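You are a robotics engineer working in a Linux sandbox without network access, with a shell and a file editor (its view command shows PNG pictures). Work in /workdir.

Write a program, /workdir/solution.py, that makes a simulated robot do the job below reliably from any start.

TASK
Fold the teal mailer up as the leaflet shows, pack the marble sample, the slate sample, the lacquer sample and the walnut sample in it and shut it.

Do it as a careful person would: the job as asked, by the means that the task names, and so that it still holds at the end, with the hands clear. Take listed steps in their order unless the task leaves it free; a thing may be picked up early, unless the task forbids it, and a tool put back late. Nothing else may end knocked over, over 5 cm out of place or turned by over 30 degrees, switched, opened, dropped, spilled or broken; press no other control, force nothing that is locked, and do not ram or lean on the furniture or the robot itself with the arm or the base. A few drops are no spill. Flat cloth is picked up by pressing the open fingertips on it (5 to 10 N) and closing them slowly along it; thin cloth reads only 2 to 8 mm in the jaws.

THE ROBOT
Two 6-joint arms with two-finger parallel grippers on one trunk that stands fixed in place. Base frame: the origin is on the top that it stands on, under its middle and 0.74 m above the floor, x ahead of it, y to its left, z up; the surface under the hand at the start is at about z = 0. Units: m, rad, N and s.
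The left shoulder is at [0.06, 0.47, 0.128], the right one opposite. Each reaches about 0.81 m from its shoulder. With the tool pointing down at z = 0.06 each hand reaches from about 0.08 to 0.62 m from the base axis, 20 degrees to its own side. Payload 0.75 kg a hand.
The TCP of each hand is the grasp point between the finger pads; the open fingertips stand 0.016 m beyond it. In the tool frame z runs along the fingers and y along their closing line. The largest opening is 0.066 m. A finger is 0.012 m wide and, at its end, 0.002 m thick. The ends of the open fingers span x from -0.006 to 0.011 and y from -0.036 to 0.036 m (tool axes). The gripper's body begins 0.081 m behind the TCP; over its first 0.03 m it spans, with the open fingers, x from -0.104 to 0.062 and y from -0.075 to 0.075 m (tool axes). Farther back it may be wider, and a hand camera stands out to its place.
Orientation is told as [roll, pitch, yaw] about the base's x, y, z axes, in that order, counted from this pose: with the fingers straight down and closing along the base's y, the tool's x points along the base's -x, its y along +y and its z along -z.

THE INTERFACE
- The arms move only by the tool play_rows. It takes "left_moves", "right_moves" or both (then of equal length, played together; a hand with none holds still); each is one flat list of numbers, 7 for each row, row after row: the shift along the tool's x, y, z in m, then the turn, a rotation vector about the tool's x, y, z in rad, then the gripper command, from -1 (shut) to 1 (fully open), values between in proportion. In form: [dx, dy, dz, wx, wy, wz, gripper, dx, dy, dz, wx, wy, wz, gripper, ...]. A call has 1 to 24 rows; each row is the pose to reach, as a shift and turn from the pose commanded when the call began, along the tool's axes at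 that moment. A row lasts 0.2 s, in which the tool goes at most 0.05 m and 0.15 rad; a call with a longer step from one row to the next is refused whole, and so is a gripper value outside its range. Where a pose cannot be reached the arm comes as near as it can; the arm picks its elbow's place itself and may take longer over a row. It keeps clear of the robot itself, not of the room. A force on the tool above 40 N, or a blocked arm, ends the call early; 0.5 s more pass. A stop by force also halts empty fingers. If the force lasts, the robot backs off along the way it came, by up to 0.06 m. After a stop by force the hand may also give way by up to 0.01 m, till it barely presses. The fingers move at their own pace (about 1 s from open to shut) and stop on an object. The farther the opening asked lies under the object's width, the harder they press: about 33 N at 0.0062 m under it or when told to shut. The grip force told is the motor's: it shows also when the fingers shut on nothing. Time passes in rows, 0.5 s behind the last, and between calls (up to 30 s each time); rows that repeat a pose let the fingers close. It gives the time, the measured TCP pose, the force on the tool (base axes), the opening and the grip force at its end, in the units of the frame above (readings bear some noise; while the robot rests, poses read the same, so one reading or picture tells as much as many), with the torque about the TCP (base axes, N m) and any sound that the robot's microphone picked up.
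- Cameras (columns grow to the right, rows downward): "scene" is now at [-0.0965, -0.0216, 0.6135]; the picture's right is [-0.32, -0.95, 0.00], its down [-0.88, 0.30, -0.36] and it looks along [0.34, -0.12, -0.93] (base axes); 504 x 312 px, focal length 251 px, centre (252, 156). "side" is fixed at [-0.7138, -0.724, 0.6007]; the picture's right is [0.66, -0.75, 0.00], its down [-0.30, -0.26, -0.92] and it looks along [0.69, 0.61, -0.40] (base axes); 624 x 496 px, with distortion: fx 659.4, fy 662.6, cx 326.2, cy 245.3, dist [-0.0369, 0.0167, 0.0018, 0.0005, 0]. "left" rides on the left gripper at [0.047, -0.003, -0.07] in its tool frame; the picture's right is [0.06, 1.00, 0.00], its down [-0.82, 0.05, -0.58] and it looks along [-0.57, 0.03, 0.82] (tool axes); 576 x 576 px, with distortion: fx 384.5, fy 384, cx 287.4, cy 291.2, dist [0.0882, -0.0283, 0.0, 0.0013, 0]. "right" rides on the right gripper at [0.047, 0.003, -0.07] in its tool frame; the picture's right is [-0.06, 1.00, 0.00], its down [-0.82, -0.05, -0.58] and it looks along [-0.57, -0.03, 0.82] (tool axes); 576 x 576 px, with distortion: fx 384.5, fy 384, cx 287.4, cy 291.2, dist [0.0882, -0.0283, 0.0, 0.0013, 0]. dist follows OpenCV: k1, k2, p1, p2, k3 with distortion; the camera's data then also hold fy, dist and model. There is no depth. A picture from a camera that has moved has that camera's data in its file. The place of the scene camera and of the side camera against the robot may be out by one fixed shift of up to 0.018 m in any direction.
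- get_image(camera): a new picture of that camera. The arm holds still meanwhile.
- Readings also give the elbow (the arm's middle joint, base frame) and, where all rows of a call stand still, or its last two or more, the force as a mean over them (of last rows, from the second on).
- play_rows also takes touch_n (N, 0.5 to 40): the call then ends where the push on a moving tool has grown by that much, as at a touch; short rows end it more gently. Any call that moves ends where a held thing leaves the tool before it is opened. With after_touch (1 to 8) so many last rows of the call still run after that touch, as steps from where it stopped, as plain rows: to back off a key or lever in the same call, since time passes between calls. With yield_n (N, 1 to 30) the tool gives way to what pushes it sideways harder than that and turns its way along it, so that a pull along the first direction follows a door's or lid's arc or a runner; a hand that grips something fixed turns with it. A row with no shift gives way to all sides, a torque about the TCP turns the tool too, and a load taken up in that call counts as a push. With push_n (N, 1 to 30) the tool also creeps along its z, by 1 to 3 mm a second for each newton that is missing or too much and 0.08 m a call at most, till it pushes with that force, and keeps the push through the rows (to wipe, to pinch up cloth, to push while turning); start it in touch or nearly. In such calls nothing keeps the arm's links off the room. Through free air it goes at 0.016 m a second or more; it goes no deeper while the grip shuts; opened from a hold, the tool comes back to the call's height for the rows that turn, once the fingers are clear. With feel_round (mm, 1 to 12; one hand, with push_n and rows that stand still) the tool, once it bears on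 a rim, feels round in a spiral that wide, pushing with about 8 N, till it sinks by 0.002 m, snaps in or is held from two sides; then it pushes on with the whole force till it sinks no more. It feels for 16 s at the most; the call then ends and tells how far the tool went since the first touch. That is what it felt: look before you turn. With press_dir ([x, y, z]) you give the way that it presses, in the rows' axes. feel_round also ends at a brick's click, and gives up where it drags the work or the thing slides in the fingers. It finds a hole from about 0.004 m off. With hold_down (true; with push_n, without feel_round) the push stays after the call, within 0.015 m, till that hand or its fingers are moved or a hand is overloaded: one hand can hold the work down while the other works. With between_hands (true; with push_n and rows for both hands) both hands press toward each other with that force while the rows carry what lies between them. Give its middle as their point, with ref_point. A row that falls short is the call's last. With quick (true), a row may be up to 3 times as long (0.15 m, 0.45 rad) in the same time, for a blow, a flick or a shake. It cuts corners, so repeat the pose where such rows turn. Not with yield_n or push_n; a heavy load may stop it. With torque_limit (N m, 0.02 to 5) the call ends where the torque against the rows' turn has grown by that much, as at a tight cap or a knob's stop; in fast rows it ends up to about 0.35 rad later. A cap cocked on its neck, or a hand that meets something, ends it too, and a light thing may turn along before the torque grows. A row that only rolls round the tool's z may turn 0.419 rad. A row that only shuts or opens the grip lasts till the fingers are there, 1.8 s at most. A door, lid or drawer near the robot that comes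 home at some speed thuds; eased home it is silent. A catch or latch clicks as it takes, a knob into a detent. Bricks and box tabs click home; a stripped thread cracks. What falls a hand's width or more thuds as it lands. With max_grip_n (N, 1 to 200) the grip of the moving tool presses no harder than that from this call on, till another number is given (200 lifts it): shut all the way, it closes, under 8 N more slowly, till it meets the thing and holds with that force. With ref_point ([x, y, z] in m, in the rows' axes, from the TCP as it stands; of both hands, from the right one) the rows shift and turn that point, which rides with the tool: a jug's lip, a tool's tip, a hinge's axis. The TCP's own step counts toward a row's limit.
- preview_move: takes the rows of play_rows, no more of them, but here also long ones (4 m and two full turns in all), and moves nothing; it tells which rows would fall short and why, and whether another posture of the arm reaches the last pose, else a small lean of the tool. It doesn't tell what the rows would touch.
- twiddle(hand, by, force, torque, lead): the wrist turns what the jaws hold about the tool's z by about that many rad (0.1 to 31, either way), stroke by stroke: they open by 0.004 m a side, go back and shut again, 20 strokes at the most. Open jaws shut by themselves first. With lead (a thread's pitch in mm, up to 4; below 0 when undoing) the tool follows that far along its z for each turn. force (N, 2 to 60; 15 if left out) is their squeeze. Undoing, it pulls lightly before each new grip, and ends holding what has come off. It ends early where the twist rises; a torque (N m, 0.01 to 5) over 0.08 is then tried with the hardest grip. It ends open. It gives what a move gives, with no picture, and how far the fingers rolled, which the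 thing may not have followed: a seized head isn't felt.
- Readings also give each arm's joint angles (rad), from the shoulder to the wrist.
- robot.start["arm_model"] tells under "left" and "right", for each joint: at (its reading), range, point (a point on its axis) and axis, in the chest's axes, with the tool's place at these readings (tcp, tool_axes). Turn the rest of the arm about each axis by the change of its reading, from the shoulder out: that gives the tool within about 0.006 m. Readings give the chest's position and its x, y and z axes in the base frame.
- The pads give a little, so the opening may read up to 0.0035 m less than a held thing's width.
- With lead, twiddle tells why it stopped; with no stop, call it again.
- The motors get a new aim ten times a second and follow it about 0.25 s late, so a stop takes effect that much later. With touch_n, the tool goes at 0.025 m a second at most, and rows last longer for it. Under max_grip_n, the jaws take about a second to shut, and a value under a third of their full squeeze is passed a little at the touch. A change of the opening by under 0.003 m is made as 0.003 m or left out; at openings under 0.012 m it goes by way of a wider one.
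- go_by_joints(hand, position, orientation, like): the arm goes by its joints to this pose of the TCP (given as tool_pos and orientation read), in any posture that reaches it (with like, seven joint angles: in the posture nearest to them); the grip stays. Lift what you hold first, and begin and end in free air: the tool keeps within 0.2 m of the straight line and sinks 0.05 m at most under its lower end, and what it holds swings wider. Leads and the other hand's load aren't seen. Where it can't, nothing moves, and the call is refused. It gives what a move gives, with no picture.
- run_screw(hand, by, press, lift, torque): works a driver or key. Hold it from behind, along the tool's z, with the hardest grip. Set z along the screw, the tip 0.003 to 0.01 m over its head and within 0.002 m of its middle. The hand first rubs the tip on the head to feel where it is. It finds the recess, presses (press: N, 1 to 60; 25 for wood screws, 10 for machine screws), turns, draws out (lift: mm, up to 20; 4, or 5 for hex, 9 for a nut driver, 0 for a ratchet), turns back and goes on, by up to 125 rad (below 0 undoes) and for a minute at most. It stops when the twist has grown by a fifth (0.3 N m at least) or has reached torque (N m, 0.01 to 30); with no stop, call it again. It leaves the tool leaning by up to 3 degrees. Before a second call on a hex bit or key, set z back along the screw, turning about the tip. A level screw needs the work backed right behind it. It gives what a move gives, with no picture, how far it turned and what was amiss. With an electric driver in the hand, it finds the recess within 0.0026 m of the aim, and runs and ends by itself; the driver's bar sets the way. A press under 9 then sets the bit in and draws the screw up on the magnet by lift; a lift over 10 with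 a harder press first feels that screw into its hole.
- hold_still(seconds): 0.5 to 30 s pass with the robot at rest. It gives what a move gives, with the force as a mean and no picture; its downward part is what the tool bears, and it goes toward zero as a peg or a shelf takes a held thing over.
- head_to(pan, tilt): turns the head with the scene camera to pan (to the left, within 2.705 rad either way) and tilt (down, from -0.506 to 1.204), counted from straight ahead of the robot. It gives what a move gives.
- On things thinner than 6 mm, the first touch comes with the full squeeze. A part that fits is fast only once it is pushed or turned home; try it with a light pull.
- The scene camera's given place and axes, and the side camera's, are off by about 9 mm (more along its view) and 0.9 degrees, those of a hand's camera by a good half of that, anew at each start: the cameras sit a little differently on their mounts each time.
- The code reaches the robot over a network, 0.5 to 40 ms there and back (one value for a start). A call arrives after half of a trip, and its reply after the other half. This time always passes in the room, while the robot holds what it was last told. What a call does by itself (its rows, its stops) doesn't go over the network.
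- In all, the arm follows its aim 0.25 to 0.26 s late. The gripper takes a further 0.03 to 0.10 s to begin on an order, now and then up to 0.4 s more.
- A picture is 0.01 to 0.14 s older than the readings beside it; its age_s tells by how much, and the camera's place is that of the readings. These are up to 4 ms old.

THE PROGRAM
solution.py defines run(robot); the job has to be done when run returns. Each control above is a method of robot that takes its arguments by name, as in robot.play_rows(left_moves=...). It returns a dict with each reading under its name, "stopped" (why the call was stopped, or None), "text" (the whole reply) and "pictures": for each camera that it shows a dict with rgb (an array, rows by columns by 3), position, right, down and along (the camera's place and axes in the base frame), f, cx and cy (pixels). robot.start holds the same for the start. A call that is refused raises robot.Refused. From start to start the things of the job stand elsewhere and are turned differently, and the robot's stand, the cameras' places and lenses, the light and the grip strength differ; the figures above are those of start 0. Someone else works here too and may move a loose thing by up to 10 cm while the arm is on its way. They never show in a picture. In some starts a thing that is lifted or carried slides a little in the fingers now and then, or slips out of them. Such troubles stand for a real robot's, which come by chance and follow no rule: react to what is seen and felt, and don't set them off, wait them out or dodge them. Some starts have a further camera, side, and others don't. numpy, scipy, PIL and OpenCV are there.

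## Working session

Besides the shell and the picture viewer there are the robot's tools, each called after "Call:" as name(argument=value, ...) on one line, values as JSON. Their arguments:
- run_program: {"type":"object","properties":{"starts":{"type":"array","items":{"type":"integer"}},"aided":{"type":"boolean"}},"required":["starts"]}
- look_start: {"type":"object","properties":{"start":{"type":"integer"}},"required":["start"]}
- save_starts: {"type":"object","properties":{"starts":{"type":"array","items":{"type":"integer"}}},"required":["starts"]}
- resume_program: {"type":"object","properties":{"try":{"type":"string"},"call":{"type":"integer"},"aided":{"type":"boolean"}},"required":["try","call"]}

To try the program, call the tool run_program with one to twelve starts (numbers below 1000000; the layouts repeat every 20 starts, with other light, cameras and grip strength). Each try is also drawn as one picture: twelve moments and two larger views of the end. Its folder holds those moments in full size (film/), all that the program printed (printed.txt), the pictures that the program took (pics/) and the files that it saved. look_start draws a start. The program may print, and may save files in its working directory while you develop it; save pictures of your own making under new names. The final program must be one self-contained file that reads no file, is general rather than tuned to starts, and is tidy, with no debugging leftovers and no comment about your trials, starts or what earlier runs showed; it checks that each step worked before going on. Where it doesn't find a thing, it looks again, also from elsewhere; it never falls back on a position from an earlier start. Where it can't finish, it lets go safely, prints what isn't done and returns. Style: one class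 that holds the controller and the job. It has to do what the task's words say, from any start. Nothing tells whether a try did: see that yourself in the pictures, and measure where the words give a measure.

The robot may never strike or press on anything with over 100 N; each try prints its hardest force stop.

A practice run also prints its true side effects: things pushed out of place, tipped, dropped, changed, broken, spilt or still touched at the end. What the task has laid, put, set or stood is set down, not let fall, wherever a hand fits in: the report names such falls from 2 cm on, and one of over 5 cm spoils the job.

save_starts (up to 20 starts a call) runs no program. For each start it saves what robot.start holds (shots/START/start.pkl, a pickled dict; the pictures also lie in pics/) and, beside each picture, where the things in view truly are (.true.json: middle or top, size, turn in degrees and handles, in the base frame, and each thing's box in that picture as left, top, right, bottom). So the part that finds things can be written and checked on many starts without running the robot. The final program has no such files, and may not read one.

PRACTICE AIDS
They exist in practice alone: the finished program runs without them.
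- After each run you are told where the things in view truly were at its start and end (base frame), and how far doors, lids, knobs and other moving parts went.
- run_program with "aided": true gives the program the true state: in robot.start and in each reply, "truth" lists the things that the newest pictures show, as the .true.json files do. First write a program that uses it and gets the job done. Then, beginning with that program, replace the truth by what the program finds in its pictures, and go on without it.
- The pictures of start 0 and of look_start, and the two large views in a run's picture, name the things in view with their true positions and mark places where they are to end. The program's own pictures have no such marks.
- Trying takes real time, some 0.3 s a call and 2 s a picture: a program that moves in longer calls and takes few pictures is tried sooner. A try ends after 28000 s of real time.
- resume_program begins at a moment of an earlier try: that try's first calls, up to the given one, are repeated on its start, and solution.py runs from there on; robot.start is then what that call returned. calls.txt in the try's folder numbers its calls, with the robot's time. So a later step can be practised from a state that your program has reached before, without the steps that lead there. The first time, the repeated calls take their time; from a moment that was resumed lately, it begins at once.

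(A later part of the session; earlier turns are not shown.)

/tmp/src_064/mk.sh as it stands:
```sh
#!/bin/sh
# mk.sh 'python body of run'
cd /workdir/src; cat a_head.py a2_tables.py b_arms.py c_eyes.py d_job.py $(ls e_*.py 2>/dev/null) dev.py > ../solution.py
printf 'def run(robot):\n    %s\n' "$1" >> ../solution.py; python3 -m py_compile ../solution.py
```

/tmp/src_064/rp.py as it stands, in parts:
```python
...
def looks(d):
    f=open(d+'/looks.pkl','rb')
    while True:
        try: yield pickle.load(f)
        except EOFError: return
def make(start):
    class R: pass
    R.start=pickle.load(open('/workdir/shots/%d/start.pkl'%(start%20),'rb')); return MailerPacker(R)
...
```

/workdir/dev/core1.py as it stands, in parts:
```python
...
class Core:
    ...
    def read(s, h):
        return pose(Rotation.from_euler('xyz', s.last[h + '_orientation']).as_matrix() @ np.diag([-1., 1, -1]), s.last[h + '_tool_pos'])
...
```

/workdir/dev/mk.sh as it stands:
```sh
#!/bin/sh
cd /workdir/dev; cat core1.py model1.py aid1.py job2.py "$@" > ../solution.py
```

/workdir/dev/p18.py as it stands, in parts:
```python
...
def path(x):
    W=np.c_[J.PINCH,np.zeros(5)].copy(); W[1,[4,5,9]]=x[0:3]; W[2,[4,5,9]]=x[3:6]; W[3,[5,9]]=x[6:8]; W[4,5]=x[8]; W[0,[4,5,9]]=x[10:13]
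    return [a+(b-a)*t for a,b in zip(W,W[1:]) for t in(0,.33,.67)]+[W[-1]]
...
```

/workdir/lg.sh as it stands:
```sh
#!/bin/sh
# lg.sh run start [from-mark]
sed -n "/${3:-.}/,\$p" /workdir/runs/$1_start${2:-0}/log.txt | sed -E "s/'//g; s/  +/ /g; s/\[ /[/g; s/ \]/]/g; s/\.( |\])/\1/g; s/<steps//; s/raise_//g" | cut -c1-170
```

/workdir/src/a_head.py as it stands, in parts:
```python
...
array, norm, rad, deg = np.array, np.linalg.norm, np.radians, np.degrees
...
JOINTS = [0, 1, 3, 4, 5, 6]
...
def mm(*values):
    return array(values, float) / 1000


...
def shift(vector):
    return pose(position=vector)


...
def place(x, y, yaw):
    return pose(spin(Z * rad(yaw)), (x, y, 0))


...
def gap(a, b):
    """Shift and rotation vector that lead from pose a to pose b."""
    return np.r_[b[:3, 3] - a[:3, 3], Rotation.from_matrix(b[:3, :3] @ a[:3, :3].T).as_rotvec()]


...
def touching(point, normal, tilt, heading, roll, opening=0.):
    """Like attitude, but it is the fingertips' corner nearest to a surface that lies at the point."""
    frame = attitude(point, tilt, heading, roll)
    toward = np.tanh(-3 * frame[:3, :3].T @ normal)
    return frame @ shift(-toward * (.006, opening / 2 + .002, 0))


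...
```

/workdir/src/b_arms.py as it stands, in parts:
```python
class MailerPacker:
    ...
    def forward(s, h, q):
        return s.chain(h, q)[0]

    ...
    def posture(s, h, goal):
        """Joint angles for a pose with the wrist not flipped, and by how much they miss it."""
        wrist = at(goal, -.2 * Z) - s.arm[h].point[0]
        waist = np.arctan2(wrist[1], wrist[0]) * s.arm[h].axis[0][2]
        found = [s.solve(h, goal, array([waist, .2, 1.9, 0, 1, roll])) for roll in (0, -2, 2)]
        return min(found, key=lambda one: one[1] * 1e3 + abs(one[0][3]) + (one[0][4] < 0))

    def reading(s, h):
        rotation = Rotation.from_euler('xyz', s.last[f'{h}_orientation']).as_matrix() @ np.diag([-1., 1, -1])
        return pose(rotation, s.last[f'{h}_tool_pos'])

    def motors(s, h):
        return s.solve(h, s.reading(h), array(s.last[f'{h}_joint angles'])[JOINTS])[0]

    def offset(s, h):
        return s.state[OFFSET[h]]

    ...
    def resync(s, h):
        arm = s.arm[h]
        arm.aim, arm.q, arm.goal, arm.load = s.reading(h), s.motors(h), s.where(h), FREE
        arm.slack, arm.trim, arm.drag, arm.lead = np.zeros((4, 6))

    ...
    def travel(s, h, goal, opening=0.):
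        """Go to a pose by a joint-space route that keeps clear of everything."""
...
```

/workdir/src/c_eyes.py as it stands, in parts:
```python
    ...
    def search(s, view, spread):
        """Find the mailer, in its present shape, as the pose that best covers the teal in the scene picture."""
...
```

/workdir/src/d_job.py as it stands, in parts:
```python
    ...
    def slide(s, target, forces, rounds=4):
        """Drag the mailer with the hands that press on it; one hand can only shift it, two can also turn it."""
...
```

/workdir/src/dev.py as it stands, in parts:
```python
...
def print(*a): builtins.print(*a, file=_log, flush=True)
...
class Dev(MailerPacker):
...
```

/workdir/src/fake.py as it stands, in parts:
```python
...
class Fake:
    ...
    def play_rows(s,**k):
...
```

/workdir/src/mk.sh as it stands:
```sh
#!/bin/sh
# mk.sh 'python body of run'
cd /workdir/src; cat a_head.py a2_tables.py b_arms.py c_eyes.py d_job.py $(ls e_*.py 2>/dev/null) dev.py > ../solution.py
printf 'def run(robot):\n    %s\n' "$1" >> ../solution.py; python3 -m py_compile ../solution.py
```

```bash
cd /workdir; ./lg.sh 067 1 "MARK calibrate_the_right" | head -60; echo; for i in 1 3 4 5 7 2 6; do echo == $i; ./lg.sh 067 $i "at .* down" | head -12; done
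```

```text
MARK calibrate_the_right_arm call 71 t 119.0
L 74 approach<press_on [60 178 5] e [-5.2 1.2 0.3] s85 l84 
 bear bear<press_on z -1.8 l tip [-12.6 -11 4.9] err [-0.1 0 -0.1] F 20 w 60.5
L 83 slide<lay_straight [77 195 4] e [-4.7 1.9 0.3] s87 
L 91 approach<pry [77 196 4] e [-5.2 2.7 0.2] s84 r90 
 bear bear<pry z 1.4 r tip [82.8 -145.8 27] err [-0 -0.1 -0] F 10 w 64.4
 at 97 slid r tip [86.7 -139.2 27.4] err [3 -1.9 0.4] F 18 w 65.5
 at 98 slid r tip [86.8 -136.5 27.5] err [3 -1.3 0.4] F 12 w 65.5
 at 99 slid r tip [87.4 -134.6 27.4] err [3.6 -1.3 0.4] F 11 w 65.5
 at 100 slid r tip [87.6 -133.9 27.3] err [3.8 -2.7 0.3] F 18 w 65.8
L 105 pry<take_back_ear [78 196 4] e [-4.9 2.1 0.3] s86 r91 rbe 22(-0) 
L 114 back_wall [77 194 3] e [-4.8 2.1 0.2] s86 rbe -21(-2) bwa 90(+0) 
L 117 back_wall [203 201 2] e [-4.8 2.7 0.3] s82 rbe 4(-1) bwa 51(-1) 
L 122 approach<press_on [203 201 2] e [-5.3 2.2 0.6] s79 l70 
 bear bear<press_on z -1.1 l tip [-106.9 -46.4 2.9] err [-0.1 -0.1 -0.1] F 20 w 0.0
 at 131 back wall r tip [29.5 -110.3 32.1] err [2.1 -1.1 3] F 22 w 3.2
L 133 back_wall [204 199 1] e [-4.8 3.1 0.4] s86 rbe -17(-1) bwa 91(-0) 
L 142 back_wall [204 199 0] e [-5 3.6 0.5] s80 r87 rbe 22(+1) bwa 88(-0) 
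MARK the_back_wall call 143 t 224.4
L 145 slide<front_wall [249 206 0] e [-4.1 3.1 0.4] s80 bwa 83(+0) 
 !! 148 approach<press_on right hand short: row 5 (row 5: the arm cant take that pose from this posture; short by 0.003 m and 0.052 rad)
L 150 approach<press_on [250 206 0] e [-4 3.4 0.4] s78 r81 
 !! 154 reach<bear right hand short: row 5 (row 5: joint 5 at its end (1 is at the shoulder); short by 0.006 m and 0.035 rad)
 !! 156 bear<bear right hand short: row 3 (row 3: joint 4 at its end (1 is at the shoulder); short by 0.022 m and 0.14 rad)
Trying to raise the front wall: the right hand cannot get there.
L 165 regroup [241 206 -1] e [-4 2.9 0.1] s81 l95 r91 rbe 10(+3) bwa 75(-0) 
 !! 168 park<regroup right hand short: row 20 (row 20: the arm cant take that pose from this posture; short by 0.01 m and 0.07 rad)
Trying to raise the front wall: the right hand cannot get there.
L 174 regroup [240 205 -1] e [-4.6 1.7 0.3] s77 l87 r50 lbe -15(+0) 
 !! 176 park<regroup right hand short: row 1 (row 1: the arm cant take that pose from this posture; short by 0.015 m and 0.052 rad)
Trying to raise the front wall: the right hand cannot get there.
L 179 regroup [240 205 -1] e [-4.6 1.6 0.3] s78 l85 r50 
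L 182 regroup [240 205 -1] e [-4.6 2.1 0.2] s82 
L 186 approach<press_on [241 206 -1] e [-4.1 2.4 0.1] s81 r85 
 bear bear<press_on z 0.4 r tip [3.5 -112.5 4.5] err [-0.8 -0.2 0.1] F 21 w 0.0
L 199 approach<pry [240 206 -1] e [-4.8 2.4 0.5] s79 l79 
 bear bear<pry z -0.6 l tip [-117.6 -70.4 26.7] err [-0.1 -0.1 -0.1] F 19 w 63.3
 at 205 slid l tip [-110.7 -72.9 28] err [-0.6 1.2 1] F 22 w 64.8
 at 206 slid l tip [-109.3 -73.2 28] err [-1.2 0.9 0.9] F 18 w 64.8
 at 207 slid l tip [-106.5 -72.9 28.1] err [-0.5 1.1 1] F 16 w 65.1
 at 208 slid l tip [-105.7 -73.1 27.9] err [-1.7 1 0.8] F 15 w 65.1
L 213 pry<front_wall [243 205 -2] e [-5.3 2.3 0.2] s80 l80 
L 216 approach<pry [243 205 -2] e [-5.1 2.3 0.2] s80 l82 
 bear bear<pry z -0.6 l tip [-118.3 -72.8 26.7] err [-0.2 -0.1 -0.1] F 14 w 63.3
 at 223 slid l tip [-112.6 -72.9 28] err [-2.6 1.2 1] F 16 w 65.1
 at 224 slid l tip [-110.4 -73 28.1] err [-2.4 1.1 1.1] F 17 w 64.8
 at 225 slid l tip [-107.1 -73 28.2] err [-1.1 1.1 1.2] F 18 w 65.5
 at 226 slid l tip [-105.5 -72.8 28.2] err [-1.5 1.2 1.2] F 14 w 65.1
 at 227 slid l tip [-105.4 -72.9 28.1] err [-3.3 1.2 1.1] F 16 w 65.1
L 232 pry<front_wall [247 205 -3] e [-5 2.6 0.4] s82 l83 fwa 14(-1) 
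 at 245 front wall l tip [-18.2 -72.8 31.5] err [1.9 0.1 -0.7] F 6 w 0.0
L 249 front_wall [248 204 -3] e [-4.6 2.9 0.2] s75 l73 rfe -13(-0) fwa 87(-1) lfe -13(+1) 
MARK the_front_wall call 250 t 369.7
L 255 approach<grip_front_wall [248 205 -3] e [-4.2 3.6 0.2] s75 l84 
L 260 grip_front_wall<hold_for [249 205 -3] e [-3.6 3.1 0.4] s81 fwa 91(-4) 
L 264 carry<hold_for [257 207 1] e [-4 2.4 0.6] s81 
L 271 approach<sweep [257 206 1] e [-4.8 0.1 0.1] s67 r87 
 at 287 right back ear r tip [38.1 -59.9 24.1] err [-0.2 0.4 2.8] F 7 w 0.0
L 291 sweep<fold_ears [258 209 1] e [-4.4 3.3 0.2] s79 r84 rbe 83(+0) 
L 294 approach<sweep [257 209 1] e [-5.2 3 0] s65 r88 

== 1
 at 823 down l tip [-43.3 13.4 63.4] err [-1 0.6 -0.2] F 15 w 66.1
L 826 press_lid<shut_lid [236 69 1] e [-4.2 2.6 0.4] s68 l78 l 91(-8) tf 88(-3) rlwi 89(-8) 
Trying to shut the lid: the lid does not stay shut.
L 835 regroup [236 69 0] e [-4.4 2.8 0.1] s77 l83 r84 rlwi 89(-15) 
L 838 regroup [235 69 1] e [-4.7 3 0.5] s78 llwi 89(-7) 
MARK shut_the_lid call 839 t 1216.0
MARK take_the_hands_away call 842 t 1219.3
The mailer is packed and shut.
== 3
 at 774 down l tip [-44.4 12.5 63.7] err [-0.3 0.5 -0.5] F 14 w 66.0
L 777 press_lid<shut_lid [239 66 0] e [0.5 1.5 1.1] s54 l62 rwat 86(-6) l 91(-8) tf 89(-0) rlwi 89(-6) riwa 93(+5) 
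Trying to shut the lid: the lid does not stay shut.
L 786 regroup [240 67 0] e [1.4 2.6 1] s72 l72 r77 rwat 86(-6) rlwi 89(-7) 
L 789 regroup [240 67 0] e [0.6 3.6 0.7] s78 llwi 89(-7) 
MARK shut_the_lid call 790 t 1138.5
MARK take_the_hands_away call 793 t 1141.7
The mailer is packed and shut.
== 4
 at 751 down l tip [-42.8 13.8 63.9] err [-0.4 0.4 -0.2] F 16 w 66.0
L 754 press_lid<shut_lid [239 70 1] e [-4.9 -2.4 0.3] s68 l57 l 91(-8) tf 88(-4) rlwi 89(-7) 
Trying to shut the lid: the lid does not stay shut.
L 763 regroup [239 70 1] e [-4.8 -1.7 0.2] s80 l75 r85 rlwi 89(-7) 
L 766 regroup [240 71 0] e [-4.1 -1.1 0.5] s79 llwi 89(-6) 
MARK shut_the_lid call 767 t 1137.0
MARK take_the_hands_away call 770 t 1140.3
The mailer is packed and shut.
== 5
 at 767 down l tip [-44.3 12.6 63.9] err [-0.2 0.3 -0.3] F 14 w 66.0
L 770 press_lid<shut_lid [237 70 0] e [0.3 -2 0] s63 l69 l 91(-8) rlwi 89(-7) tf 89(+1) 
Trying to shut the lid: the lid does not stay shut.
L 779 regroup [238 71 0] e [0.6 -1.4 -0.2] s71 l65 r75 l 91(-12) rlwi 89(-6) tf 89(+7) 
L 782 regroup [238 71 0] e [0.8 -0.5 -0.1] s68 llwi 89(-7) 
L 786 approach<press_on [238 72 0] e [0.3 -0.4 -0.1] s70 r96 rlwi 89(-6) l 91(-19) tf 89(+7) 
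 bear bear<press_on z 2.9 r tip [-38.9 -90.7 71.1] err [-0.1 -0.4 0.1] F 14 w 0.0
L 793 approach<shut_lid [238 72 0] e [1.3 -1.1 -0.3] s50 l74 rlwi 89(-6) l 91(-13) tf 89(+5) 
 at 798 45 90 l tip [-24 11.9 126.1] err [4.2 1.8 -1.1] F 3 w 49.8
 at 799 45 115 l tip [-12.3 13.2 116.7] err [3.5 3 -0.2] F 2 w 46.9
 at 800 46 115 l tip [-11.4 12.7 115.7] err [5.2 2.6 0.3] F 1 w 46.9
 at 802 56 116 l tip [-16.3 13.7 100.7] err [6.5 3.5 -0.2] F 2 w 46.9
== 7
 at 769 down l tip [-44.4 12.4 63.7] err [-0.3 0.3 -0.3] F 16 w 65.9
L 772 press_lid<shut_lid [238 65 0] e [-0.8 -1.6 0.1] s63 l74 l 91(-8) tf 88(+6) rlwi 89(-8) lwat 89(-8) 
Trying to shut the lid: the lid does not stay shut.
L 781 regroup [238 66 0] e [-1 -0.4 0.1] s71 l73 r75 l 91(-11) lwat 89(-8) rlwi 89(-8) tf 88(+8) 
L 784 regroup [238 66 0] e [-0.9 -0.6 0.1] s71 lwat 89(-8) liwa 90(+8) llwi 89(-8) 
L 788 approach<press_on [238 67 0] e [-0.9 -0.2 -0.2] s75 r96 rlwi 89(-14) l 91(-20) tf 88(+10) 
 bear bear<press_on z 0.6 r tip [-39.4 -92.5 68.9] err [-0.3 -0.6 0.2] F 12 w 0.0
L 798 approach<shut_lid [238 67 0] e [-1.1 -0.4 0.3] s56 l70 rlwi 89(-14) l 91(-14) tf 88(+7) lwat 89(-8) 
 at 803 45 90 l tip [-24.9 11 128.2] err [3.1 0.9 1] F 3 w 49.0
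 at 804 45 115 l tip [-12.4 11.9 119.5] err [3.3 1.9 2.6] F 2 w 46.1
 at 805 46 115 l tip [-12.6 13 116.7] err [4 2.9 1.2] F 2 w 46.1
 at 807 56 116 l tip [-17.4 12.4 102.6] err [5.3 2.3 1.6] F 2 w 46.1
== 2
 at 798 down l tip [-44.6 13.6 65.4] err [-1 0.3 -0.1] F 15 w 66.0
L 801 press_lid<shut_lid [239 68 1] e [-1.4 3.2 0] s79 l80 rwat 92(-10) l 91(-4) tf 88(-3) rlwi 89(-7) riwa 88(+10) 
MARK shut_the_lid call 802 t 1144.3
MARK take_the_hands_away call 811 t 1158.5
The mailer is packed and shut.
== 6
 at 751 down l tip [-43.3 13.3 63.2] err [-1 0.4 -0.5] F 17 w 66.0
L 754 press_lid<shut_lid [238 68 1] e [-0.3 -1.8 0.2] s72 l75 l 92(-3) tf 88(-3) rlwi 89(-7) 
MARK shut_the_lid call 755 t 1129.1
MARK take_the_hands_away call 764 t 1143.5
The mailer is packed and shut.
```

```bash
cd /workdir; grep -h "^B " runs/067_start*/log.txt | grep right | cut -c1-80 | column -c 200 | head -40; ls runs/067_start0/pics | tail -4; cat src/rp.py
```

```text
525_scene.json
525_scene.png
531_right.json
531_right.png
"""rp.py run start n1,n2,.. : replay looks, draw overlays to /tmp/m.png"""
import pickle,json,glob,time,sys
src=''.join(open('/workdir/src/'+f).read() for f in('a_head.py','a2_tables.py','b_arms.py','c_eyes.py'))
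exec(src); exec(open('/workdir/src/draw.py').read())
np.set_printoptions(precision=1,suppress=True,linewidth=200)
MailerPacker.fitted=lambda *a:0
def looks(d):
    f=open(d+'/looks.pkl','rb')
    while True:
        try: yield pickle.load(f)
        except EOFError: return
def make(start):
    class R: pass
    R.start=pickle.load(open('/workdir/shots/%d/start.pkl'%(start%20),'rb')); return MailerPacker(R)
def files(d):
    calls=[int(l.split()[0]) for l in open(d+'/calls.txt') if 'get_image' in l]
    pics=sorted([f for f in glob.glob(d+'/pics/*.png') if '/000_' not in f],key=lambda f:int(f.split('/')[-1].split('_')[0]))
    return dict(zip(calls[::-1],pics[::-1]))
def views(s,d,L):
    out=[]; F=files(d)
    for n,c,p,last in L['shots']:
        s.last=last; p=dict(p); p['rgb']=cv2.imread(F[n])[...,::-1]; s.picture=lambda c:p
        v=s.snap(c); v.w=s.width(c) if c in HANDS else 0; out.append(v)
    return out
def restore(s,L):
    P=L['prior']; s.state,s.doubt,s.angle,s.box=P['state'].copy(),P['doubt'].copy(),dict(P['angle']),P['box']
    for h in HANDS: s.arm[h].seen_at=P['seen'][h]
if __name__=='__main__':
    d='/workdir/runs/%s_start%s'%tuple(sys.argv[1:3]); s=make(int(sys.argv[2])); want=[int(x) for x in sys.argv[3].split(',')]; ims=[]; cams=sys.argv[4] if len(sys.argv)>4 else 'lr'
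    for L in looks(d):
        if L['n'] not in want: continue
        restore(s,L); V=views(s,d,L); s.absorb(V,L['prior']['drift'])
        print(L['n'],{k:round(float(v),2) for k,v in s.agreement.items()},{n:(round(a),round(s.angle[n]-a)) for n,a in L['truth'][0].items() if abs(s.angle[n]-a)>4})
        for v in V:
            if v.camera[0] in cams:
                im=overlay(s,v,s.state,.75 if v.q is not None else 2,'%d %s'%(L['n'],v.camera))
                if v.q is None:
                    c=project(v,s.camera_pose(v,s.state),at(s.box,(.05,0,.05)))[0]*2; im=cv2.getRectSubPix(im,(432,432),(float(c[0]),float(c[1])))
                ims.append(im)
    cols=min(4,len(ims)); ims+=[0*ims[0]]*(-len(ims)%cols)
    cv2.imwrite('/tmp/m.png',np.vstack([np.hstack(ims[i:i+cols]) for i in range(0,len(ims),cols)]))bash: column: command not found
```

```bash
cd /workdir; grep -h "^B " runs/067_start*/log.txt | grep right | awk '{print $4}' | tr '\n' ' '; cd src; OMP_NUM_THREADS=1 python3 rp.py 067 7 772,781 slr; python3 - <<'E'
import cv2,numpy as np
a=cv2.imread('/tmp/m.png'); b=cv2.resize(cv2.imread('/workdir/runs/067_start0/pics/531_right.png'),(432,432))
a[432:,432:864]=b; cv2.imwrite('/tmp/m.png',a)
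E
```

```text
m61 m94 m94 s98 s96 l95 l96 w92 w93 m81 m90 s91 s93 l97 l94 w85 w86 m86 m94 s95 s95 l97 l97 w87 w90 m93 m89 s97 s96 l98 l96 w88 w92 m80 m88 s95 s96 l96 l96 w77 w91 m93 m94 s93 s96 l99 l98 w94 w90 m94 m92 s95 s94 l95 l98 w86 w83 772 {'scene': 0.69, 'left': 0.76} {'lid': (91, -5), 'right lid wing': (89, -8), 'left wall top': (89, -8)}
781 {'scene': 0.74, 'left': 0.73, 'right': 0.71} {'lid': (91, -13), 'right front ear': (90, -5), 'left wall top': (89, -9), 'right lid wing': (89, -15), 'tuck flap': (88, 10), 'right back ear': (90, -5)}
```

View /tmp/m.png

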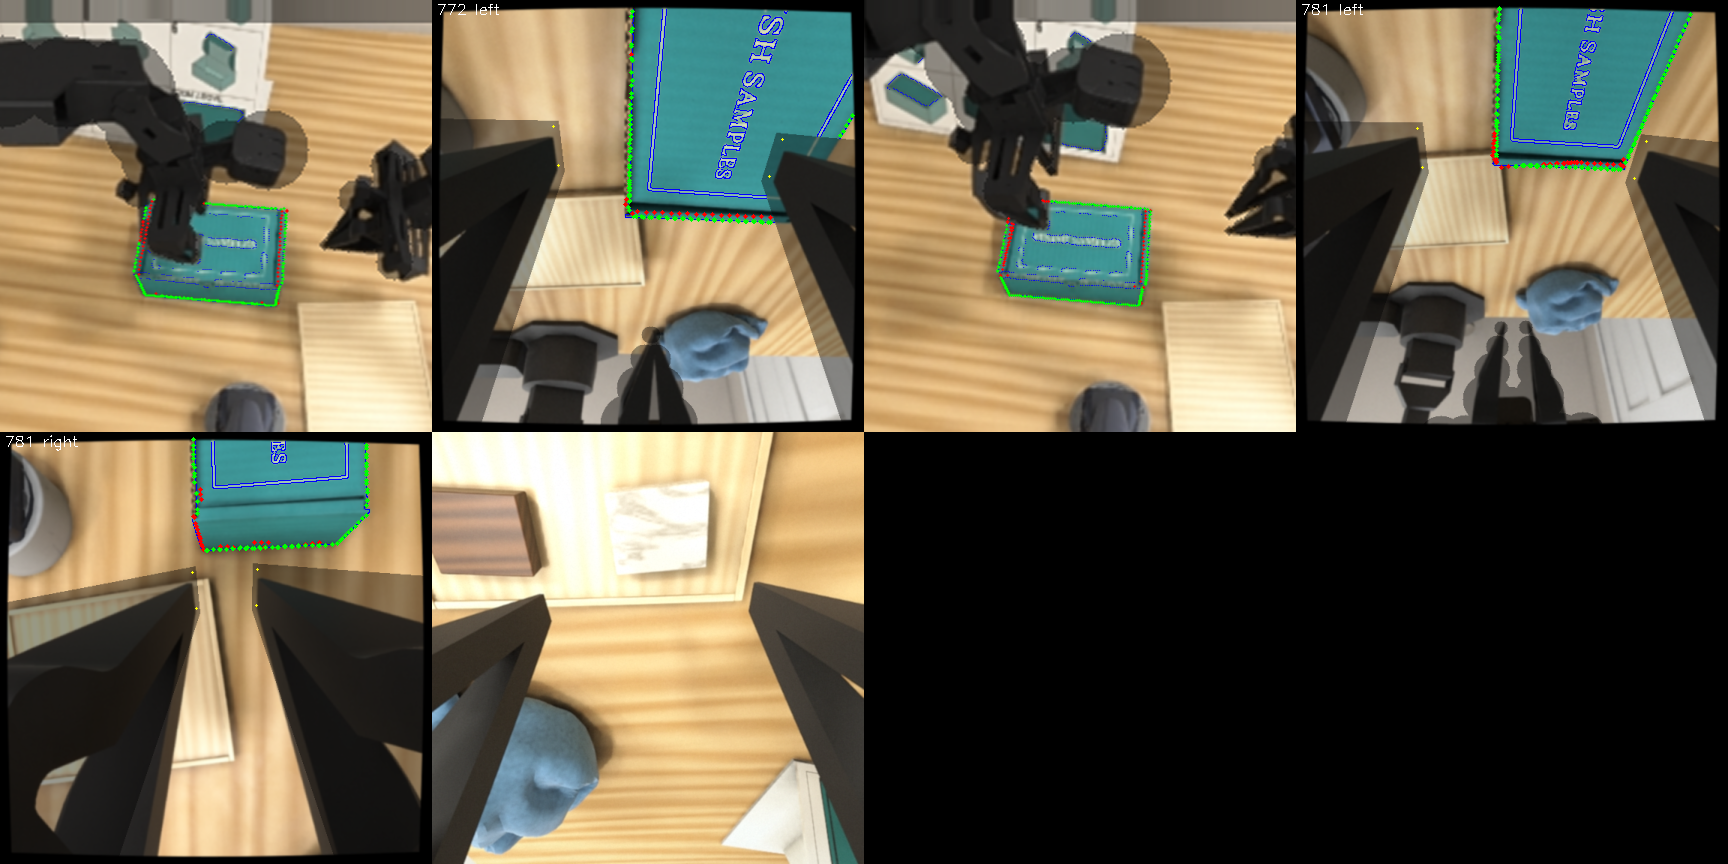

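```bash
cd /workdir/src; cat > /tmp/q.py <<'E'
import sys; sys.path.insert(0,'/workdir/src')
from rp import *
np.set_printoptions(precision=2,suppress=True,linewidth=200)
for st in (1,2,3,4):
    d='/workdir/runs/067_start%d'%st; L=list(looks(d)); 
    i=[k for k,l in enumerate(L) if 'raise_back_wall' in l['who']][-1]
    for l in L[i:i+(7 if st==1 else 3)]:
        print(st,l['n'],l['who'],array(l['shots'][0][3]['right_joint angles'])[JOINTS])
s=make(1); print(s.arm['right'].range)
E
python3 /tmp/q.py; sed -n 145,157p ../runs/067_start1/calls.txt | cut -c1-200
```

```text
1 142 raise_back_wall [ 1.3   0.22  2.07  1.32 -0.2  -1.26]
1 145 slide<raise_front_wall [ 1.3   0.21  2.08  1.31 -0.2  -1.26]
1 150 approach<press_on [ 1.24  0.29  1.97  1.33 -0.01 -0.84]
1 165 regroup [ 1.23  0.51  1.47  3.05 -1.53 -2.7 ]
1 174 regroup [ 0.7   0.08  1.81  0.34 -0.05 -0.11]
1 179 regroup [ 0.7   0.07  1.81  0.29 -0.01 -0.07]
1 182 regroup [ 0.13 -0.39  1.99 -0.03  1.49  0.08]
2 180 raise_back_wall [ 1.26  0.21  2.08  1.32 -0.14 -1.19]
2 183 slide<raise_front_wall [ 1.26  0.21  2.09  1.31 -0.14 -1.19]
2 188 approach<press_on [1.08 0.45 1.71 0.82 0.42 0.46]
3 167 raise_back_wall [ 1.27  0.21  2.08  1.35 -0.17 -1.15]
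3 170 slide<raise_front_wall [ 1.27  0.21  2.09  1.35 -0.17 -1.15]
3 175 approach<press_on [1.11 0.43 1.75 0.75 0.39 0.63]
4 159 raise_back_wall [ 1.25  0.21  2.08  1.42 -0.21 -1.2 ]
4 162 slide<raise_front_wall [ 1.25  0.21  2.08  1.41 -0.2  -1.2 ]
4 167 approach<press_on [1.06 0.45 1.71 0.88 0.38 0.48]
[[-3.05  3.05]
 [-1.82  1.22]
 [ 0.03  3.11]
 [-3.05  3.05]
 [-1.83  2.2 ]
 [-3.05  3.05]]
145 226.2 s get_image
146 227.0 s play_rows
147 227.7 s play_rows
148 229.6 s play_rows
149 229.6 s get_image
150 229.7 s get_image
151 230.7 s play_rows
152 232.4 s play_rows
153 234.5 s play_rows
154 236.0 s play_rows
155 241.4 s play_rows
156 242.5 s play_rows
157 243.3 s play_rows
```

```bash
cd /workdir; cat > /tmp/body.txt <<'E'
s = Dev(robot, ('067_start1', 'raise_the_back_wall')); np.set_printoptions(precision=3)
    h = 'right'; arm = s.arm[h]
    old = s.note
    def note(r):
        old(r); print('   q', s.n, s.motors(h), 'mine', arm.q, 'aim gap', gap(s.reading(h), arm.aim), r['stopped'], r['time_s'])
        if 'short' in r['text']: print(r['text'][:700])
    s.note = note
    s.slide(place(.25, .21, 0), {'left': 8})
    goal = s.box @ shift(mm(0, -40, 40)) @ touching(mm(5, -112, 3), Z, 42, 85, 0, 0)
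    try: s.travel(h, goal, 0)
    except Exception as e: print(e)
    print('zero row'); s.note(robot.play_rows(right_moves=[0, 0, 0, 0, 0, 0, -1]))
    s.resync(h)
    for q in (s.motors(h) + (0, -.05, 0, 0, .4, 0), s.posture(h, goal)[0] - s.offset(h)):
        T = s.forward(h, q); arm.aim = T; arm.q = q
        s.note(robot.go_by_joints(hand=h, position=T[:3, 3].tolist(), orientation=Rotation.from_matrix(T[:3, :3] @ np.diag([-1., 1, -1])).as_euler('xyz').tolist(), like=np.insert(q, 2, 0).tolist()))
        print(s.last['text'][:300]); print('zero row'); s.note(robot.play_rows(right_moves=[0, 0, 0, 0, 0, 0, -1]))
        print('there and back'); s.note(robot.play_rows(right_moves=[0, 0, -.02, 0, 0, 0, -1] * 2 + [0, 0, 0, 0, 0, 0, -1] * 2))
E
src/mk.sh "$(cat /tmp/body.txt)"
```

```text
(no output)
```

Call:
resume_program(try="067_start1", call=143, aided=true)

```text
start 1: the program ran to its end; ended at 237 s after 12 calls; force stops 0; side effects: mailer front is still touched; picture: runs/068_start1/film.png
truly, at the start (base frame, m): teal mailer middle [0.065, 0.177, 0.002], turned -85.0 degrees; marble sample middle [0.039, -0.116, 0.014], turned -92.0 degrees; teal mailer inside top [0.069, 0.177, 0.003], turned -85.0 degrees; slate sample middle [0.126, -0.202, 0.014], turned -92.0 degrees; lacquer sample middle [0.033, -0.194, 0.014], turned -98.0 degrees; walnut sample middle [0.133, -0.124, 0.014], turned -98.0 degrees; teal mailer right lid wing middle [0.258, 0.081, 0.002], turned to 0.0 degrees (shut 90.0, open 0.0); teal mailer tuck flap middle [0.336, 0.198, 0.002], turned to -0.0 degrees (shut 90.0, open 0.0); teal mailer lid middle [0.249, 0.191, 0.002], turned to -0.0 degrees (shut 90.0, open 0.0); teal mailer right back ear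 middle [0.166, 0.062, 0.002], turned to 0.0 degrees (shut 90.0, open 0.0); mailer leaflet middle [0.532, 0.238, 0.133], turned -100.0 degrees; blue pyjama top middle [0.324, -0.4, 0.029], its own corners (two of the hem, then the upper outer ends) [[0.372, -0.42, 0.002], [0.306, -0.414, 0.001], [0.238, -0.42, 0.001], [0.389, -0.362, 0.001]], the middle of its top edge [0.269, -0.385, 0.022], 20% lying open; teal mailer back wall middle [0.158, 0.184, 0.002], turned to -0.0 degrees (shut 90.0, open 0.0); sample board middle [0.083, -0.159, 0.005], turned -95.0 degrees; teal mailer right wall top middle [0.078, 0.012, 0.002], turned to 0.0 degrees (shut 90.0, open 0.0); teal mailer right outer wall middle [0.075, 0.047, 0.002], turned to 0.0 degrees (shut 90.0, open 0.0)
truly, at the end (base frame, m): teal mailer middle [0.254, 0.203, 0.002], turned -90.0 degrees; marble sample middle [0.039, -0.116, 0.014], turned -92.0 degrees; teal mailer inside top [0.258, 0.203, 0.003], turned -90.0 degrees; slate sample middle [0.126, -0.202, 0.014], turned -92.0 degrees; lacquer sample middle [0.033, -0.194, 0.014], turned -98.0 degrees; walnut sample middle [0.133, -0.124, 0.014], turned -98.0 degrees; teal mailer right wall top middle [0.253, 0.038, 0.002], turned to 0.0 degrees (shut 90.0, open 0.0); teal mailer front wall middle [0.161, 0.203, 0.002], turned to -0.0 degrees (shut 90.0, open 0.0); teal mailer right inner wall middle [0.253, 0.003, 0.002], turned to 0.0 degrees (shut 90.0, open 0.0); teal mailer right outer wall middle [0.253, 0.073, 0.002], turned to 0.0 degrees (shut 90.0, open 0.0); teal mailer right back ear middle [0.308, 0.082, 0.033], turned to 22.0 degrees (shut 90.0, open 0.0); teal mailer right front ear middle [0.161, 0.081, 0.002], turned to 0.1 degrees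 (shut 90.0, open 0.0); teal mailer right lid wing middle [0.33, 0.092, 0.125], turned to 0.1 degrees (shut 90.0, open 0.0); teal mailer left front ear middle [0.163, 0.326, 0.002], turned to 0.0 degrees (shut 90.0, open 0.0); teal mailer back wall middle [0.319, 0.202, 0.033], turned to 83.1 degrees (shut 90.0, open 0.0); teal mailer lid middle [0.331, 0.202, 0.124], turned to -0.4 degrees (shut 90.0, open 0.0)
truly, parts that move: teal mailer right lid wing turns from 90 (shut) to 0 (open) degrees: 0 at the start, 0 to 0.1 on the way, 0.1 at the end; teal mailer tuck flap turns from 90 (shut) to 0 (open) degrees: -0 at the start, -1.1 to -0 on the way, -1.1 at the end; teal mailer lid turns from 90 (shut) to 0 (open) degrees: -0 at the start, -6.1 to -0 on the way, -0.4 at the end; teal mailer right back ear turns from 90 (shut) to 0 (open) degrees: 0 at the start, -34.3 to 53 on the way, 22 at the end; teal mailer back wall turns from 90 (shut) to 0 (open) degrees: -0 at the start, -0 to 149 on the way, 83.1 at the end; teal mailer right wall top turns from 90 (shut) to 0 (open) degrees: 0 at the start, 0 to 0 on the way, 0 at the end; teal mailer right outer wall turns from 90 (shut) to 0 (open) degrees: 0 at the start, 0 to 0.1 on the way, 0 at the end; teal mailer front wall turns from 90 (shut) to 0 (open) degrees: 0 at the start, 0 to 0.2 on the way, -0 at the end
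```

```bash
cd /workdir; cut -c1-420 runs/068_start1/log.txt
```

```text
   q 144 [ 1.298  0.214  2.078  1.315 -0.196 -1.262] mine [ 1.296  0.209  2.085  1.238 -0.192 -1.184] aim gap [ 0.001 -0.004  0.003  0.013  0.003 -0.004] None 226.2
L 145 slide [249 206   0] e [-4.125  3.189  0.345] s80 bwa 83(+0) 
   q 146 [ 1.298  0.214  2.078  1.319 -0.199 -1.264] mine [ 1.296  0.209  2.085  1.238 -0.192 -1.184] aim gap [ 0.001 -0.004  0.003  0.013  0.003 -0.002] None 227.0
   q 147 [ 1.298  0.213  2.079  1.315 -0.199 -1.261] mine [ 1.296  0.209  2.085  1.238 -0.192 -1.184] aim gap [ 0.001 -0.004  0.003  0.013  0.003 -0.002] None 227.7
  !! 148  right hand short: row 5 (row 5: the arm can't take that pose from this posture; short by 0.003 m and 0.052 rad)
   q 148 [ 1.239  0.29   1.967  1.375 -0.007 -0.872] mine [1.133 0.433 1.747 0.706 0.337 0.534] aim gap [ 0.023  0.018 -0.028  0.019  0.707 -0.449] None 229.5
time_s: 229.5
left_tool_pos: [0.1314, 0.1651, 0.0095]
left_orientation: [-0.707, 0.014, 1.623]
left_wrist_force: [1.0, -1.7, 18.5]
left_moment: [0.1, -0.32, 0.05]
left_grip_width: 0.0
left_gripper_force: 18.6
left_joint angles: [1.758, 0.264, 0.0, 2.238, -0.84, 1.019, -2.304]
left_elbow: [0.0349, 0.3371, 0.402]
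right_tool_pos: [0.234, 0.0301, 0.082]
right_orientation: [0.529, -0.749, 0.52]
right_wrist_force: [-2.5, -3.8, 2.8]
right_moment: [-0.01, 0.02, -0.07]
right_grip_width: 0.0
right_gripper_force: 19.0
right_joint angles: [1.239, 0.29, 0.0, 1.967, 1.374, -0.005, -0.873]
right_elbow: [0.107, -0.335, 0.399]
right hand out of reach, approached as far as the arm can: row 5 (row 5: the arm c
zero row
   q 149 [ 1.238  0.29   1.966  1.365 -0.006 -0.863] mine [1.133 0.433 1.747 0.706 0.337 0.534] aim gap [ 0.023  0.018 -0.028  0.018  0.707 -0.449] None 230.3
   q 150 [ 1.24   0.268  1.969  1.369  0.388 -0.87 ] mine [ 1.238  0.24   1.966  1.365  0.394 -0.863] aim gap [-0.     0.001  0.015  0.026 -0.004  0.002] None 231.5
time_s: 231.5
left_tool_pos: [0.1315, 0.1651, 0.0095]
left_orientation: [-0.707, 0.014, 1.623]
left_wrist_force: [0.3, 0.1, 18.1]
left_moment: [0.04, -0.3, -0.09]
left_grip_width: 0.0
left_gripper_force: 18.6
left_joint angles: [1.758, 0.264, 0.0, 2.238, -0.84, 1.018, -2.304]
left_elbow: [0.0349, 0.
zero row
   q 151 [ 1.239  0.268  1.968  1.36   0.394 -0.863] mine [ 1.238  0.24   1.966  1.365  0.394 -0.863] aim gap [ 0.001  0.001  0.015  0.029 -0.005 -0.004] None 232.2
there and back
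   q 152 [ 1.232  0.247  1.986  1.363  0.398 -0.86 ] mine [ 1.238  0.24   1.966  1.365  0.394 -0.863] aim gap [-0.     0.007  0.011  0.026 -0.012  0.003] None 233.5
   q 153 [1.139 0.439 1.769 0.702 0.337 0.536] mine [1.133 0.433 1.747 0.706 0.337 0.534] aim gap [ 0.006  0.006  0.011  0.027 -0.011 -0.007] None 235.3
time_s: 235.3
left_tool_pos: [0.1315, 0.1651, 0.0095]
left_orientation: [-0.707, 0.016, 1.625]
left_wrist_force: [0.3, 0.1, 19.1]
left_moment: [0.06, -0.32, -0.14]
left_grip_width: 0.0
left_gripper_force: 19.3
left_joint angles: [1.756, 0.264, 0.0, 2.238, -0.84, 1.018, -2.302]
left_elbow: [0.0349, 0
zero row
   q 154 [1.139 0.441 1.762 0.695 0.34  0.54 ] mine [1.133 0.433 1.747 0.706 0.337 0.534] aim gap [ 0.006  0.005  0.011  0.027 -0.009 -0.009] None 236.0
there and back
   q 155 [1.127 0.441 1.765 0.695 0.342 0.547] mine [1.133 0.433 1.747 0.706 0.337 0.534] aim gap [ 0.     0.008  0.011  0.028 -0.016  0.007] None 237.4
```

```bash
cd /workdir; cat > st.py <<'E'
"""st.py RUN [RUN..]: compact margins of dev runs"""
import sys,glob,re
for run in sys.argv[1:]:
  for d in sorted(glob.glob('/workdir/runs/%s_start*'%run),key=lambda d:int(d.split('start')[1])):
    try: L=open(d+'/log.txt').read().splitlines()
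    except OSError: continue
    t='\n'.join(L); out=[]
    def ang(l,k):
        m=re.search(r' %s (-?\d+)\('%k,l); return m[1] if m else '-'
    pr=[]
    for l in L:
        if re.match(r'L \d+ pry<',l): pr.append(next((k[:2]+ang(l,k) for k in('rbe','fwa','riwa','liwa') if ang(l,k)!='-'),'0'))
    sw=[next((ang(l,k) for k in('rbe','rfe','lbe','lfe','rlwi','llwi') if ang(l,k)!='-' and int(ang(l,k))>50),'-') for l in L if re.match(r'L \d+ sweep<',l)]
    pinch=''
    for l in L:
        m=re.match(r'  at \d+ (pinched|level|dragged) .* w ([\d.]+)',l)
        if m: pinch+=' '+m[1][0]+m[2]
        if 'click' in l and '!!' in l: pinch+='*'*l.count('click')
        if re.match(r'MARK fold_the_right',l): pinch+=' |'
    print(d.split('/')[-1],'pry',*pr,'| sweep',*sw,'| pinch',pinch,'| straighten',t.count('straighten_back_wall<'),'| maxF',max(map(int,re.findall(r' F (\d+) ',t)),default=0))
    for l in L:
        if re.search('Trying|Not done|CRASH|route|short|passed its limit|blocked|thud',l): print('     ',l.strip()[:150])
E
python3 st.py 067 | grep -v "^     "; for i in 1 2 3 4 5 6 7; do grep -E "filled" runs/067_start$i/log.txt | awk '{printf "%s ", $2}'; grep -E "filled" runs/067_start$i/log.txt | tail -1 | cut -c14-; grep -E " took " runs/067_start$i/log.txt | awk '{printf "%s %s %s w%s; ", $4,$5,$6,$NF}'; echo; done
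```

```text
067_start0 pry rb20 fw14 ri25 li18 | sweep 85 88 88 83 | pinch  p13.8 l8.4** d9.0 | p13.5** l8.7 | straighten 1 | maxF 31
067_start1 pry rb22 0 fw14 ri21 li24 | sweep 83 88 87 83 82 82 | pinch  p14.7** p14.7 | p14.0 l10.5 p14.0 l8.8** d9.1 | straighten 1 | maxF 25
067_start2 pry rb23 fw14 ri23 li18 | sweep 88 90 86 83 83 83 | pinch  p14.1 l8.4** d8.7 | p13.5 l8.4** d9.0 | straighten 1 | maxF 29
067_start3 pry rb22 fw15 ri19 li21 | sweep 84 90 85 84 82 84 | pinch  p13.8 l8.3** d8.6 |** p13.8 l8.6 | straighten 1 | maxF 26
067_start4 pry rb22 fw14 ri24 li11 | sweep 87 90 87 84 83 82 | pinch  p14.5 p14.4 l9.2** d9.3 | p14.3 l10.9 p14.1 l9.2** d9.2 | straighten 1 | maxF 28
067_start5 pry rb20 fw15 ri26 li23 | sweep 84 90 86 83 82 83 | pinch  p13.9** l8.6 | p13.5 l8.6** d9.2 | straighten 1 | maxF 27
067_start6 pry rb21 fw15 ri24 li16 | sweep 83 90 87 83 84 82 | pinch  p13.7 l8.5** d9.0 | p13.7 l8.5** d9.1 | straighten 1 | maxF 29
067_start7 pry rb22 fw15 ri24 li4 | sweep 84 91 86 84 81 82 | pinch  p14.1 l8.3** d9.3 | p13.4** l8.6 | straighten 1 | maxF 34
1.48 2.69 3.62 5.00  m[38. 35. 11.] t0 s[ 41. -39.  11.] t0 l[-13.  34.  11.] t0 w[-14. -38.  11.] t0
q0 t22 h4.4 w49.7; q2 t0 h3.6 w49.3; q0 t0 h4.1 w49.0; q2 t0 h3.7 w49.3; 
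1.42 2.66 3.65 4.41  m[25. 32. 11.] t0 s[ 35. -41.  11.] t0 l[-12. -42.  11.] t0 w[-23.  31.  11.] t0
q1 t32 h4.6 w39.3; q0 t0 h4.1 w49.2; q3 t0 h4.2 w39.0; q0 t0 h4.5 w48.9; 
1.34 2.51 3.38 4.39  m[35. 31. 11.] t0 s[ 31. -40.  11.] t0 l[-20.  29.  11.] t0 w[-25. -39.  11.] t0
q2 t0 h3.4 w49.1; q1 t12 h3.6 w39.0; q0 t0 h3.7 w48.9; q0 t12 h4.0 w48.9; 
1.67 2.90 3.72 5.01  m[40. 39. 11.] t0 s[ 41. -34.  11.] t0 l[-11.  36.  11.] t0 w[-17. -34.  11.] t0
q0 t0 h3.2 w49.3; q0 t0 h3.9 w49.3; q3 t0 h3.5 w39.0; q0 t0 h3.7 w49.0; 
1.42 2.56 3.33 4.36  m[32. 39. 11.] t0 s[ 28. -33.  11.] t0 l[-22.  38.  11.] t0 w[-21. -35.  11.] t0
q0 t0 h2.9 w49.2; q1 t22 h4.4 w39.3; q0 t0 h3.1 w49.2; q0 t0 h3.7 w48.8; 
1.46 2.65 3.38 4.58  m[39. 40. 11.] t0 s[ 35. -34.  11.] t0 l[-21.  38.  11.] t0 w[-22. -35.  11.] t0
q2 t-12 h3.6 w49.1; q0 t0 h2.6 w49.2; q2 t0 h3.4 w48.8; q2 t0 h2.7 w48.8; 
1.37 2.56 3.32 4.25  m[38. 37. 11.] t0 s[ 39. -36.  11.] t0 l[-20.  35.  11.] t0 w[-23. -36.  11.] t0
q0 t22 h3.6 w49.9; q2 t0 h3.4 w49.3; q2 t-12 h2.9 w49.0; q0 t0 h3.7 w49.6; 
```

```bash
cd /workdir; ./lg.sh 067 7 "MARK fold_in_the_left" | head -32; ./lg.sh 067 4 "MARK fold_in_the_left" | head -14; ./lg.sh 067 2 "MARK calibrate_the_right" | head -22
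```

```text
MARK fold_in_the_left_ears call 425 t 627.2
L 430 carry<hold_for [251 90 -10] e [0.2 -1.4 0.3] s71 
L 436 approach<pry [248 88 -10] e [-0.8 -0.9 0.4] s71 l74 
 bear bear<pry z -0.6 l tip [-24.4 221.2 25.2] err [-0.1 0 0.2] F 16 w 64.3
 at 442 slid l tip [-23.5 220.2 25.8] err [-1.5 7.5 0.7] F 34 w 65.3
L 447 pry<start_side [249 86 -10] e [-0.7 -0.1 0.3] s68 l84 liwa 4(+11) lwat 9(-11) 
L 454 approach<start_side [248 86 -10] e [-0.1 0.6 0.2] s71 l74 liwa 4(+10) lwat 9(-11) 
 at 460 (0, 6, 42) l tip [-13.2 204 33.6] err [4.7 1.3 0.7] F 5 w 0.0
 at 461 (20, 11, 50) l tip [-16.5 170.2 71.1] err [1.6 -1.4 1.2] F 6 w 0.0
 at 462 (50, 12, 52) l tip [-17.7 125.3 95.2] err [0.5 -0.9 0.4] F 4 w 0.0
 at 463 (70, 12, 52) l tip [-18.4 90.5 100.6] err [-0.2 -2.2 1.8] F 4 w 0.0
L 467 start_side<fold_side [248 81 -11] e [0 1 0.5] s65 l68 liwa 7(+21) lwat 30(-26) lowa 29(+2) 
L 471 carry<hold_for [248 90 -8] e [0.1 -0.7 0.4] s69 liwa 7(+20) lwat 30(-25) 
 at 480 (45, 2, 26) l tip [-18.3 155.5 46.1] err [1.2 -1.3 0.3] F 3 w 22.7
 at 481 (70, 4, 28) l tip [-19 128.2 62.3] err [1.1 -1 0.6] F 3 w 22.7
 at 482 (90, 10, 30) l tip [-19.5 99.8 67.2] err [0.5 -2.8 1.8] F 4 w 23.0
 at 483 (90, 45, 35) l tip [-19.4 92.3 62.6] err [0.7 -4.5 1] F 6 w 23.7
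 at 484 (90, 70, 35) l tip [-19.6 93.4 54.7] err [0.5 -1.4 -2.4] F 14 w 24.3
 at 485 (90, 90, 35) l tip [-19.3 92.1 53.7] err [0.7 0.4 1.7] F 31 w 25.6
L 487 roll_side<fold_side [247 89 -8] e [0.5 0.4 0.1] s72 lwat 99(-11) lowa 88(+1) lfe 90(-8) liwa 24(+12) lbe 90(-0) 
 at 488 (90, 89, 37) l tip [-19.4 88.5 50.9] err [-2 -2.1 0.1] F 6 w 24.3
 at 489 (90, 88, 42) l tip [-15.5 84.6 48.2] err [-2.7 -2.9 -1.3] F 13 w 24.6
 at 490 (90, 88, 50) l tip [-9.7 76.4 35.6] err [0.6 -4.6 2.3] F 9 w 36.8
 !! 491 roll<fold_side stopped in row 6 (left hand): the held thing left the tool
 at 492 (90, 90, 68) l tip [-9.4 83.7 33.7] err [0.2 -4.7 1] F 3 w 22.4
 at 493 pinched l tip [-10.8 89.5 37.6] err [-1.2 -5.6 1.9] F 7 w 13.4
 !! 494 pinch_side<fold_side heard: click, click
 at 494 level l tip [-10.7 91.4 35.4] err [-1.2 -3.7 2.9] F 9 w 8.6
L 498 fold_side [247 88 -9] e [0.5 0.4 0.3] s69 l86 lwat 80(+2) liwa 99(-1) 
MARK fold_the_left_wall call 499 t 716.6
L 504 carry<hold_for [241 71 0] e [0.6 0.5 0] s84 TILT 1
L 514 contents<make_room [238 69 0] e [-0.4 -0 0.4] s79 
MARK fold_in_the_left_ears call 419 t 635.2
L 422 carry<hold_for [251 90 -10] e [-4 -1.5 0.3] s66 
L 429 approach<pry [250 89 -10] e [-4.6 -1 0.3] s66 l70 
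 bear bear<pry z 0.2 l tip [-21.9 221.8 25.9] err [0 0 0.2] F 14 w 63.4
 at 436 slid l tip [-20.8 220.1 26.5] err [1 7.4 0.7] F 28 w 65.0
L 441 pry<start_side [249 87 -10] e [-4.8 -1 0.5] s63 l89 liwa 11(+7) lwat 5(-7) 
L 448 approach<start_side [250 89 -10] e [-4.4 0.6 0.1] s65 l87 liwa 11(+6) lwat 5(-7) 
 at 451 (0, 6, 42) l tip [-17.7 198.8 33.2] err [0.5 -3.9 0.2] F 4 w 0.0
 at 452 (20, 11, 50) l tip [-19.9 168.8 70.3] err [-1.8 -2.9 0.5] F 4 w 0.0
 at 453 (50, 12, 52) l tip [-20.9 123.3 96.3] err [-2.8 -2.9 1.5] F 4 w 0.0
 at 454 (70, 12, 52) l tip [-21.8 89.1 100.6] err [-3.6 -3.5 1.9] F 5 w 0.0
L 458 start_side<fold_side [250 84 -11] e [-4.2 0.5 0.5] s63 l81 liwa 22(+5) lwat 12(-12) lowa 35(+2) lfe 85(-6) 
L 460 carry<hold_for [250 88 -10] e [-4.3 -0.9 -0.2] s65 liwa 22(+5) lwat 12(-11) lfe 85(-5) 
 at 469 (45, 2, 26) l tip [-20 156.1 44.4] err [-0.5 -0.8 -1.3] F 4 w 22.3
MARK calibrate_the_right_arm call 75 t 133.7
L 78 approach<press_on [100 178 -13] e [-2.8 3.4 0.1] s84 l84 
 bear bear<press_on z -0.4 l tip [-12.8 -8.1 6.4] err [0 -0.2 -0.1] F 25 w 59.7
L 88 approach<press_on [100 179 -13] e [-3.2 4.5 0.2] s86 r92 
 bear bear<press_on z -0.2 r tip [186.2 -97.1 6.5] err [-0.1 -0 -0.1] F 10 w 0.0
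 !! 96 slide<lay_straight stopped in row 3 (right hand): the force on the tool passed its limit at 40 N (the readings are from after the stop)
L 98 slide<lay_straight [85 194 -6] e [-3 4 0.1] s81 
L 106 approach<press_on [85 194 -6] e [-3.1 4.3 0.2] s86 r92 
 bear bear<press_on z -0.2 r tip [186.6 -100.2 6.5] err [-0.1 -0.1 -0.1] F 14 w 0.0
L 115 slide<lay_straight [83 197 -4] e [-3.3 4.1 0.2] s83 
L 127 approach<pry [82 197 -4] e [-3.8 3.7 0.1] s85 r88 
 bear bear<pry z 1.1 r tip [84.2 -146.9 26.4] err [0 -0.2 -0.3] F 9 w 64.5
 at 134 slid r tip [86.7 -138.3 27.1] err [3 -1 0.3] F 20 w 65.7
 at 135 slid r tip [86.8 -136.5 27.3] err [3.1 -1.2 0.5] F 17 w 65.7
 at 136 slid r tip [86.8 -136.1 27.2] err [3.1 -2.8 0.5] F 24 w 65.7
 at 137 slid r tip [86.9 -135.6 27.1] err [3.3 -4.3 0.4] F 27 w 66.0
L 142 pry<take_back_ear [82 198 -3] e [-3.6 3.2 0.1] s86 r88 rbe 23(-1) 
L 151 back_wall [82 197 -4] e [-3.1 3.3 0] s87 rbe -19(-1) bwa 91(-0) 
L 154 back_wall [201 202 3] e [-3.1 3.8 0.2] s85 rbe 5(-3) bwa 51(-1) 
L 160 approach<press_on [201 202 3] e [-3.3 3.9 -0] s86 l87 
 bear bear<press_on z 0.3 l tip [-109.7 -48.8 4.4] err [0 -0 -0.1] F 21 w 0.0
 at 169 back wall r tip [31.4 -112.6 31.6] err [4.1 -3.3 2.6] F 19 w 2.7
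```

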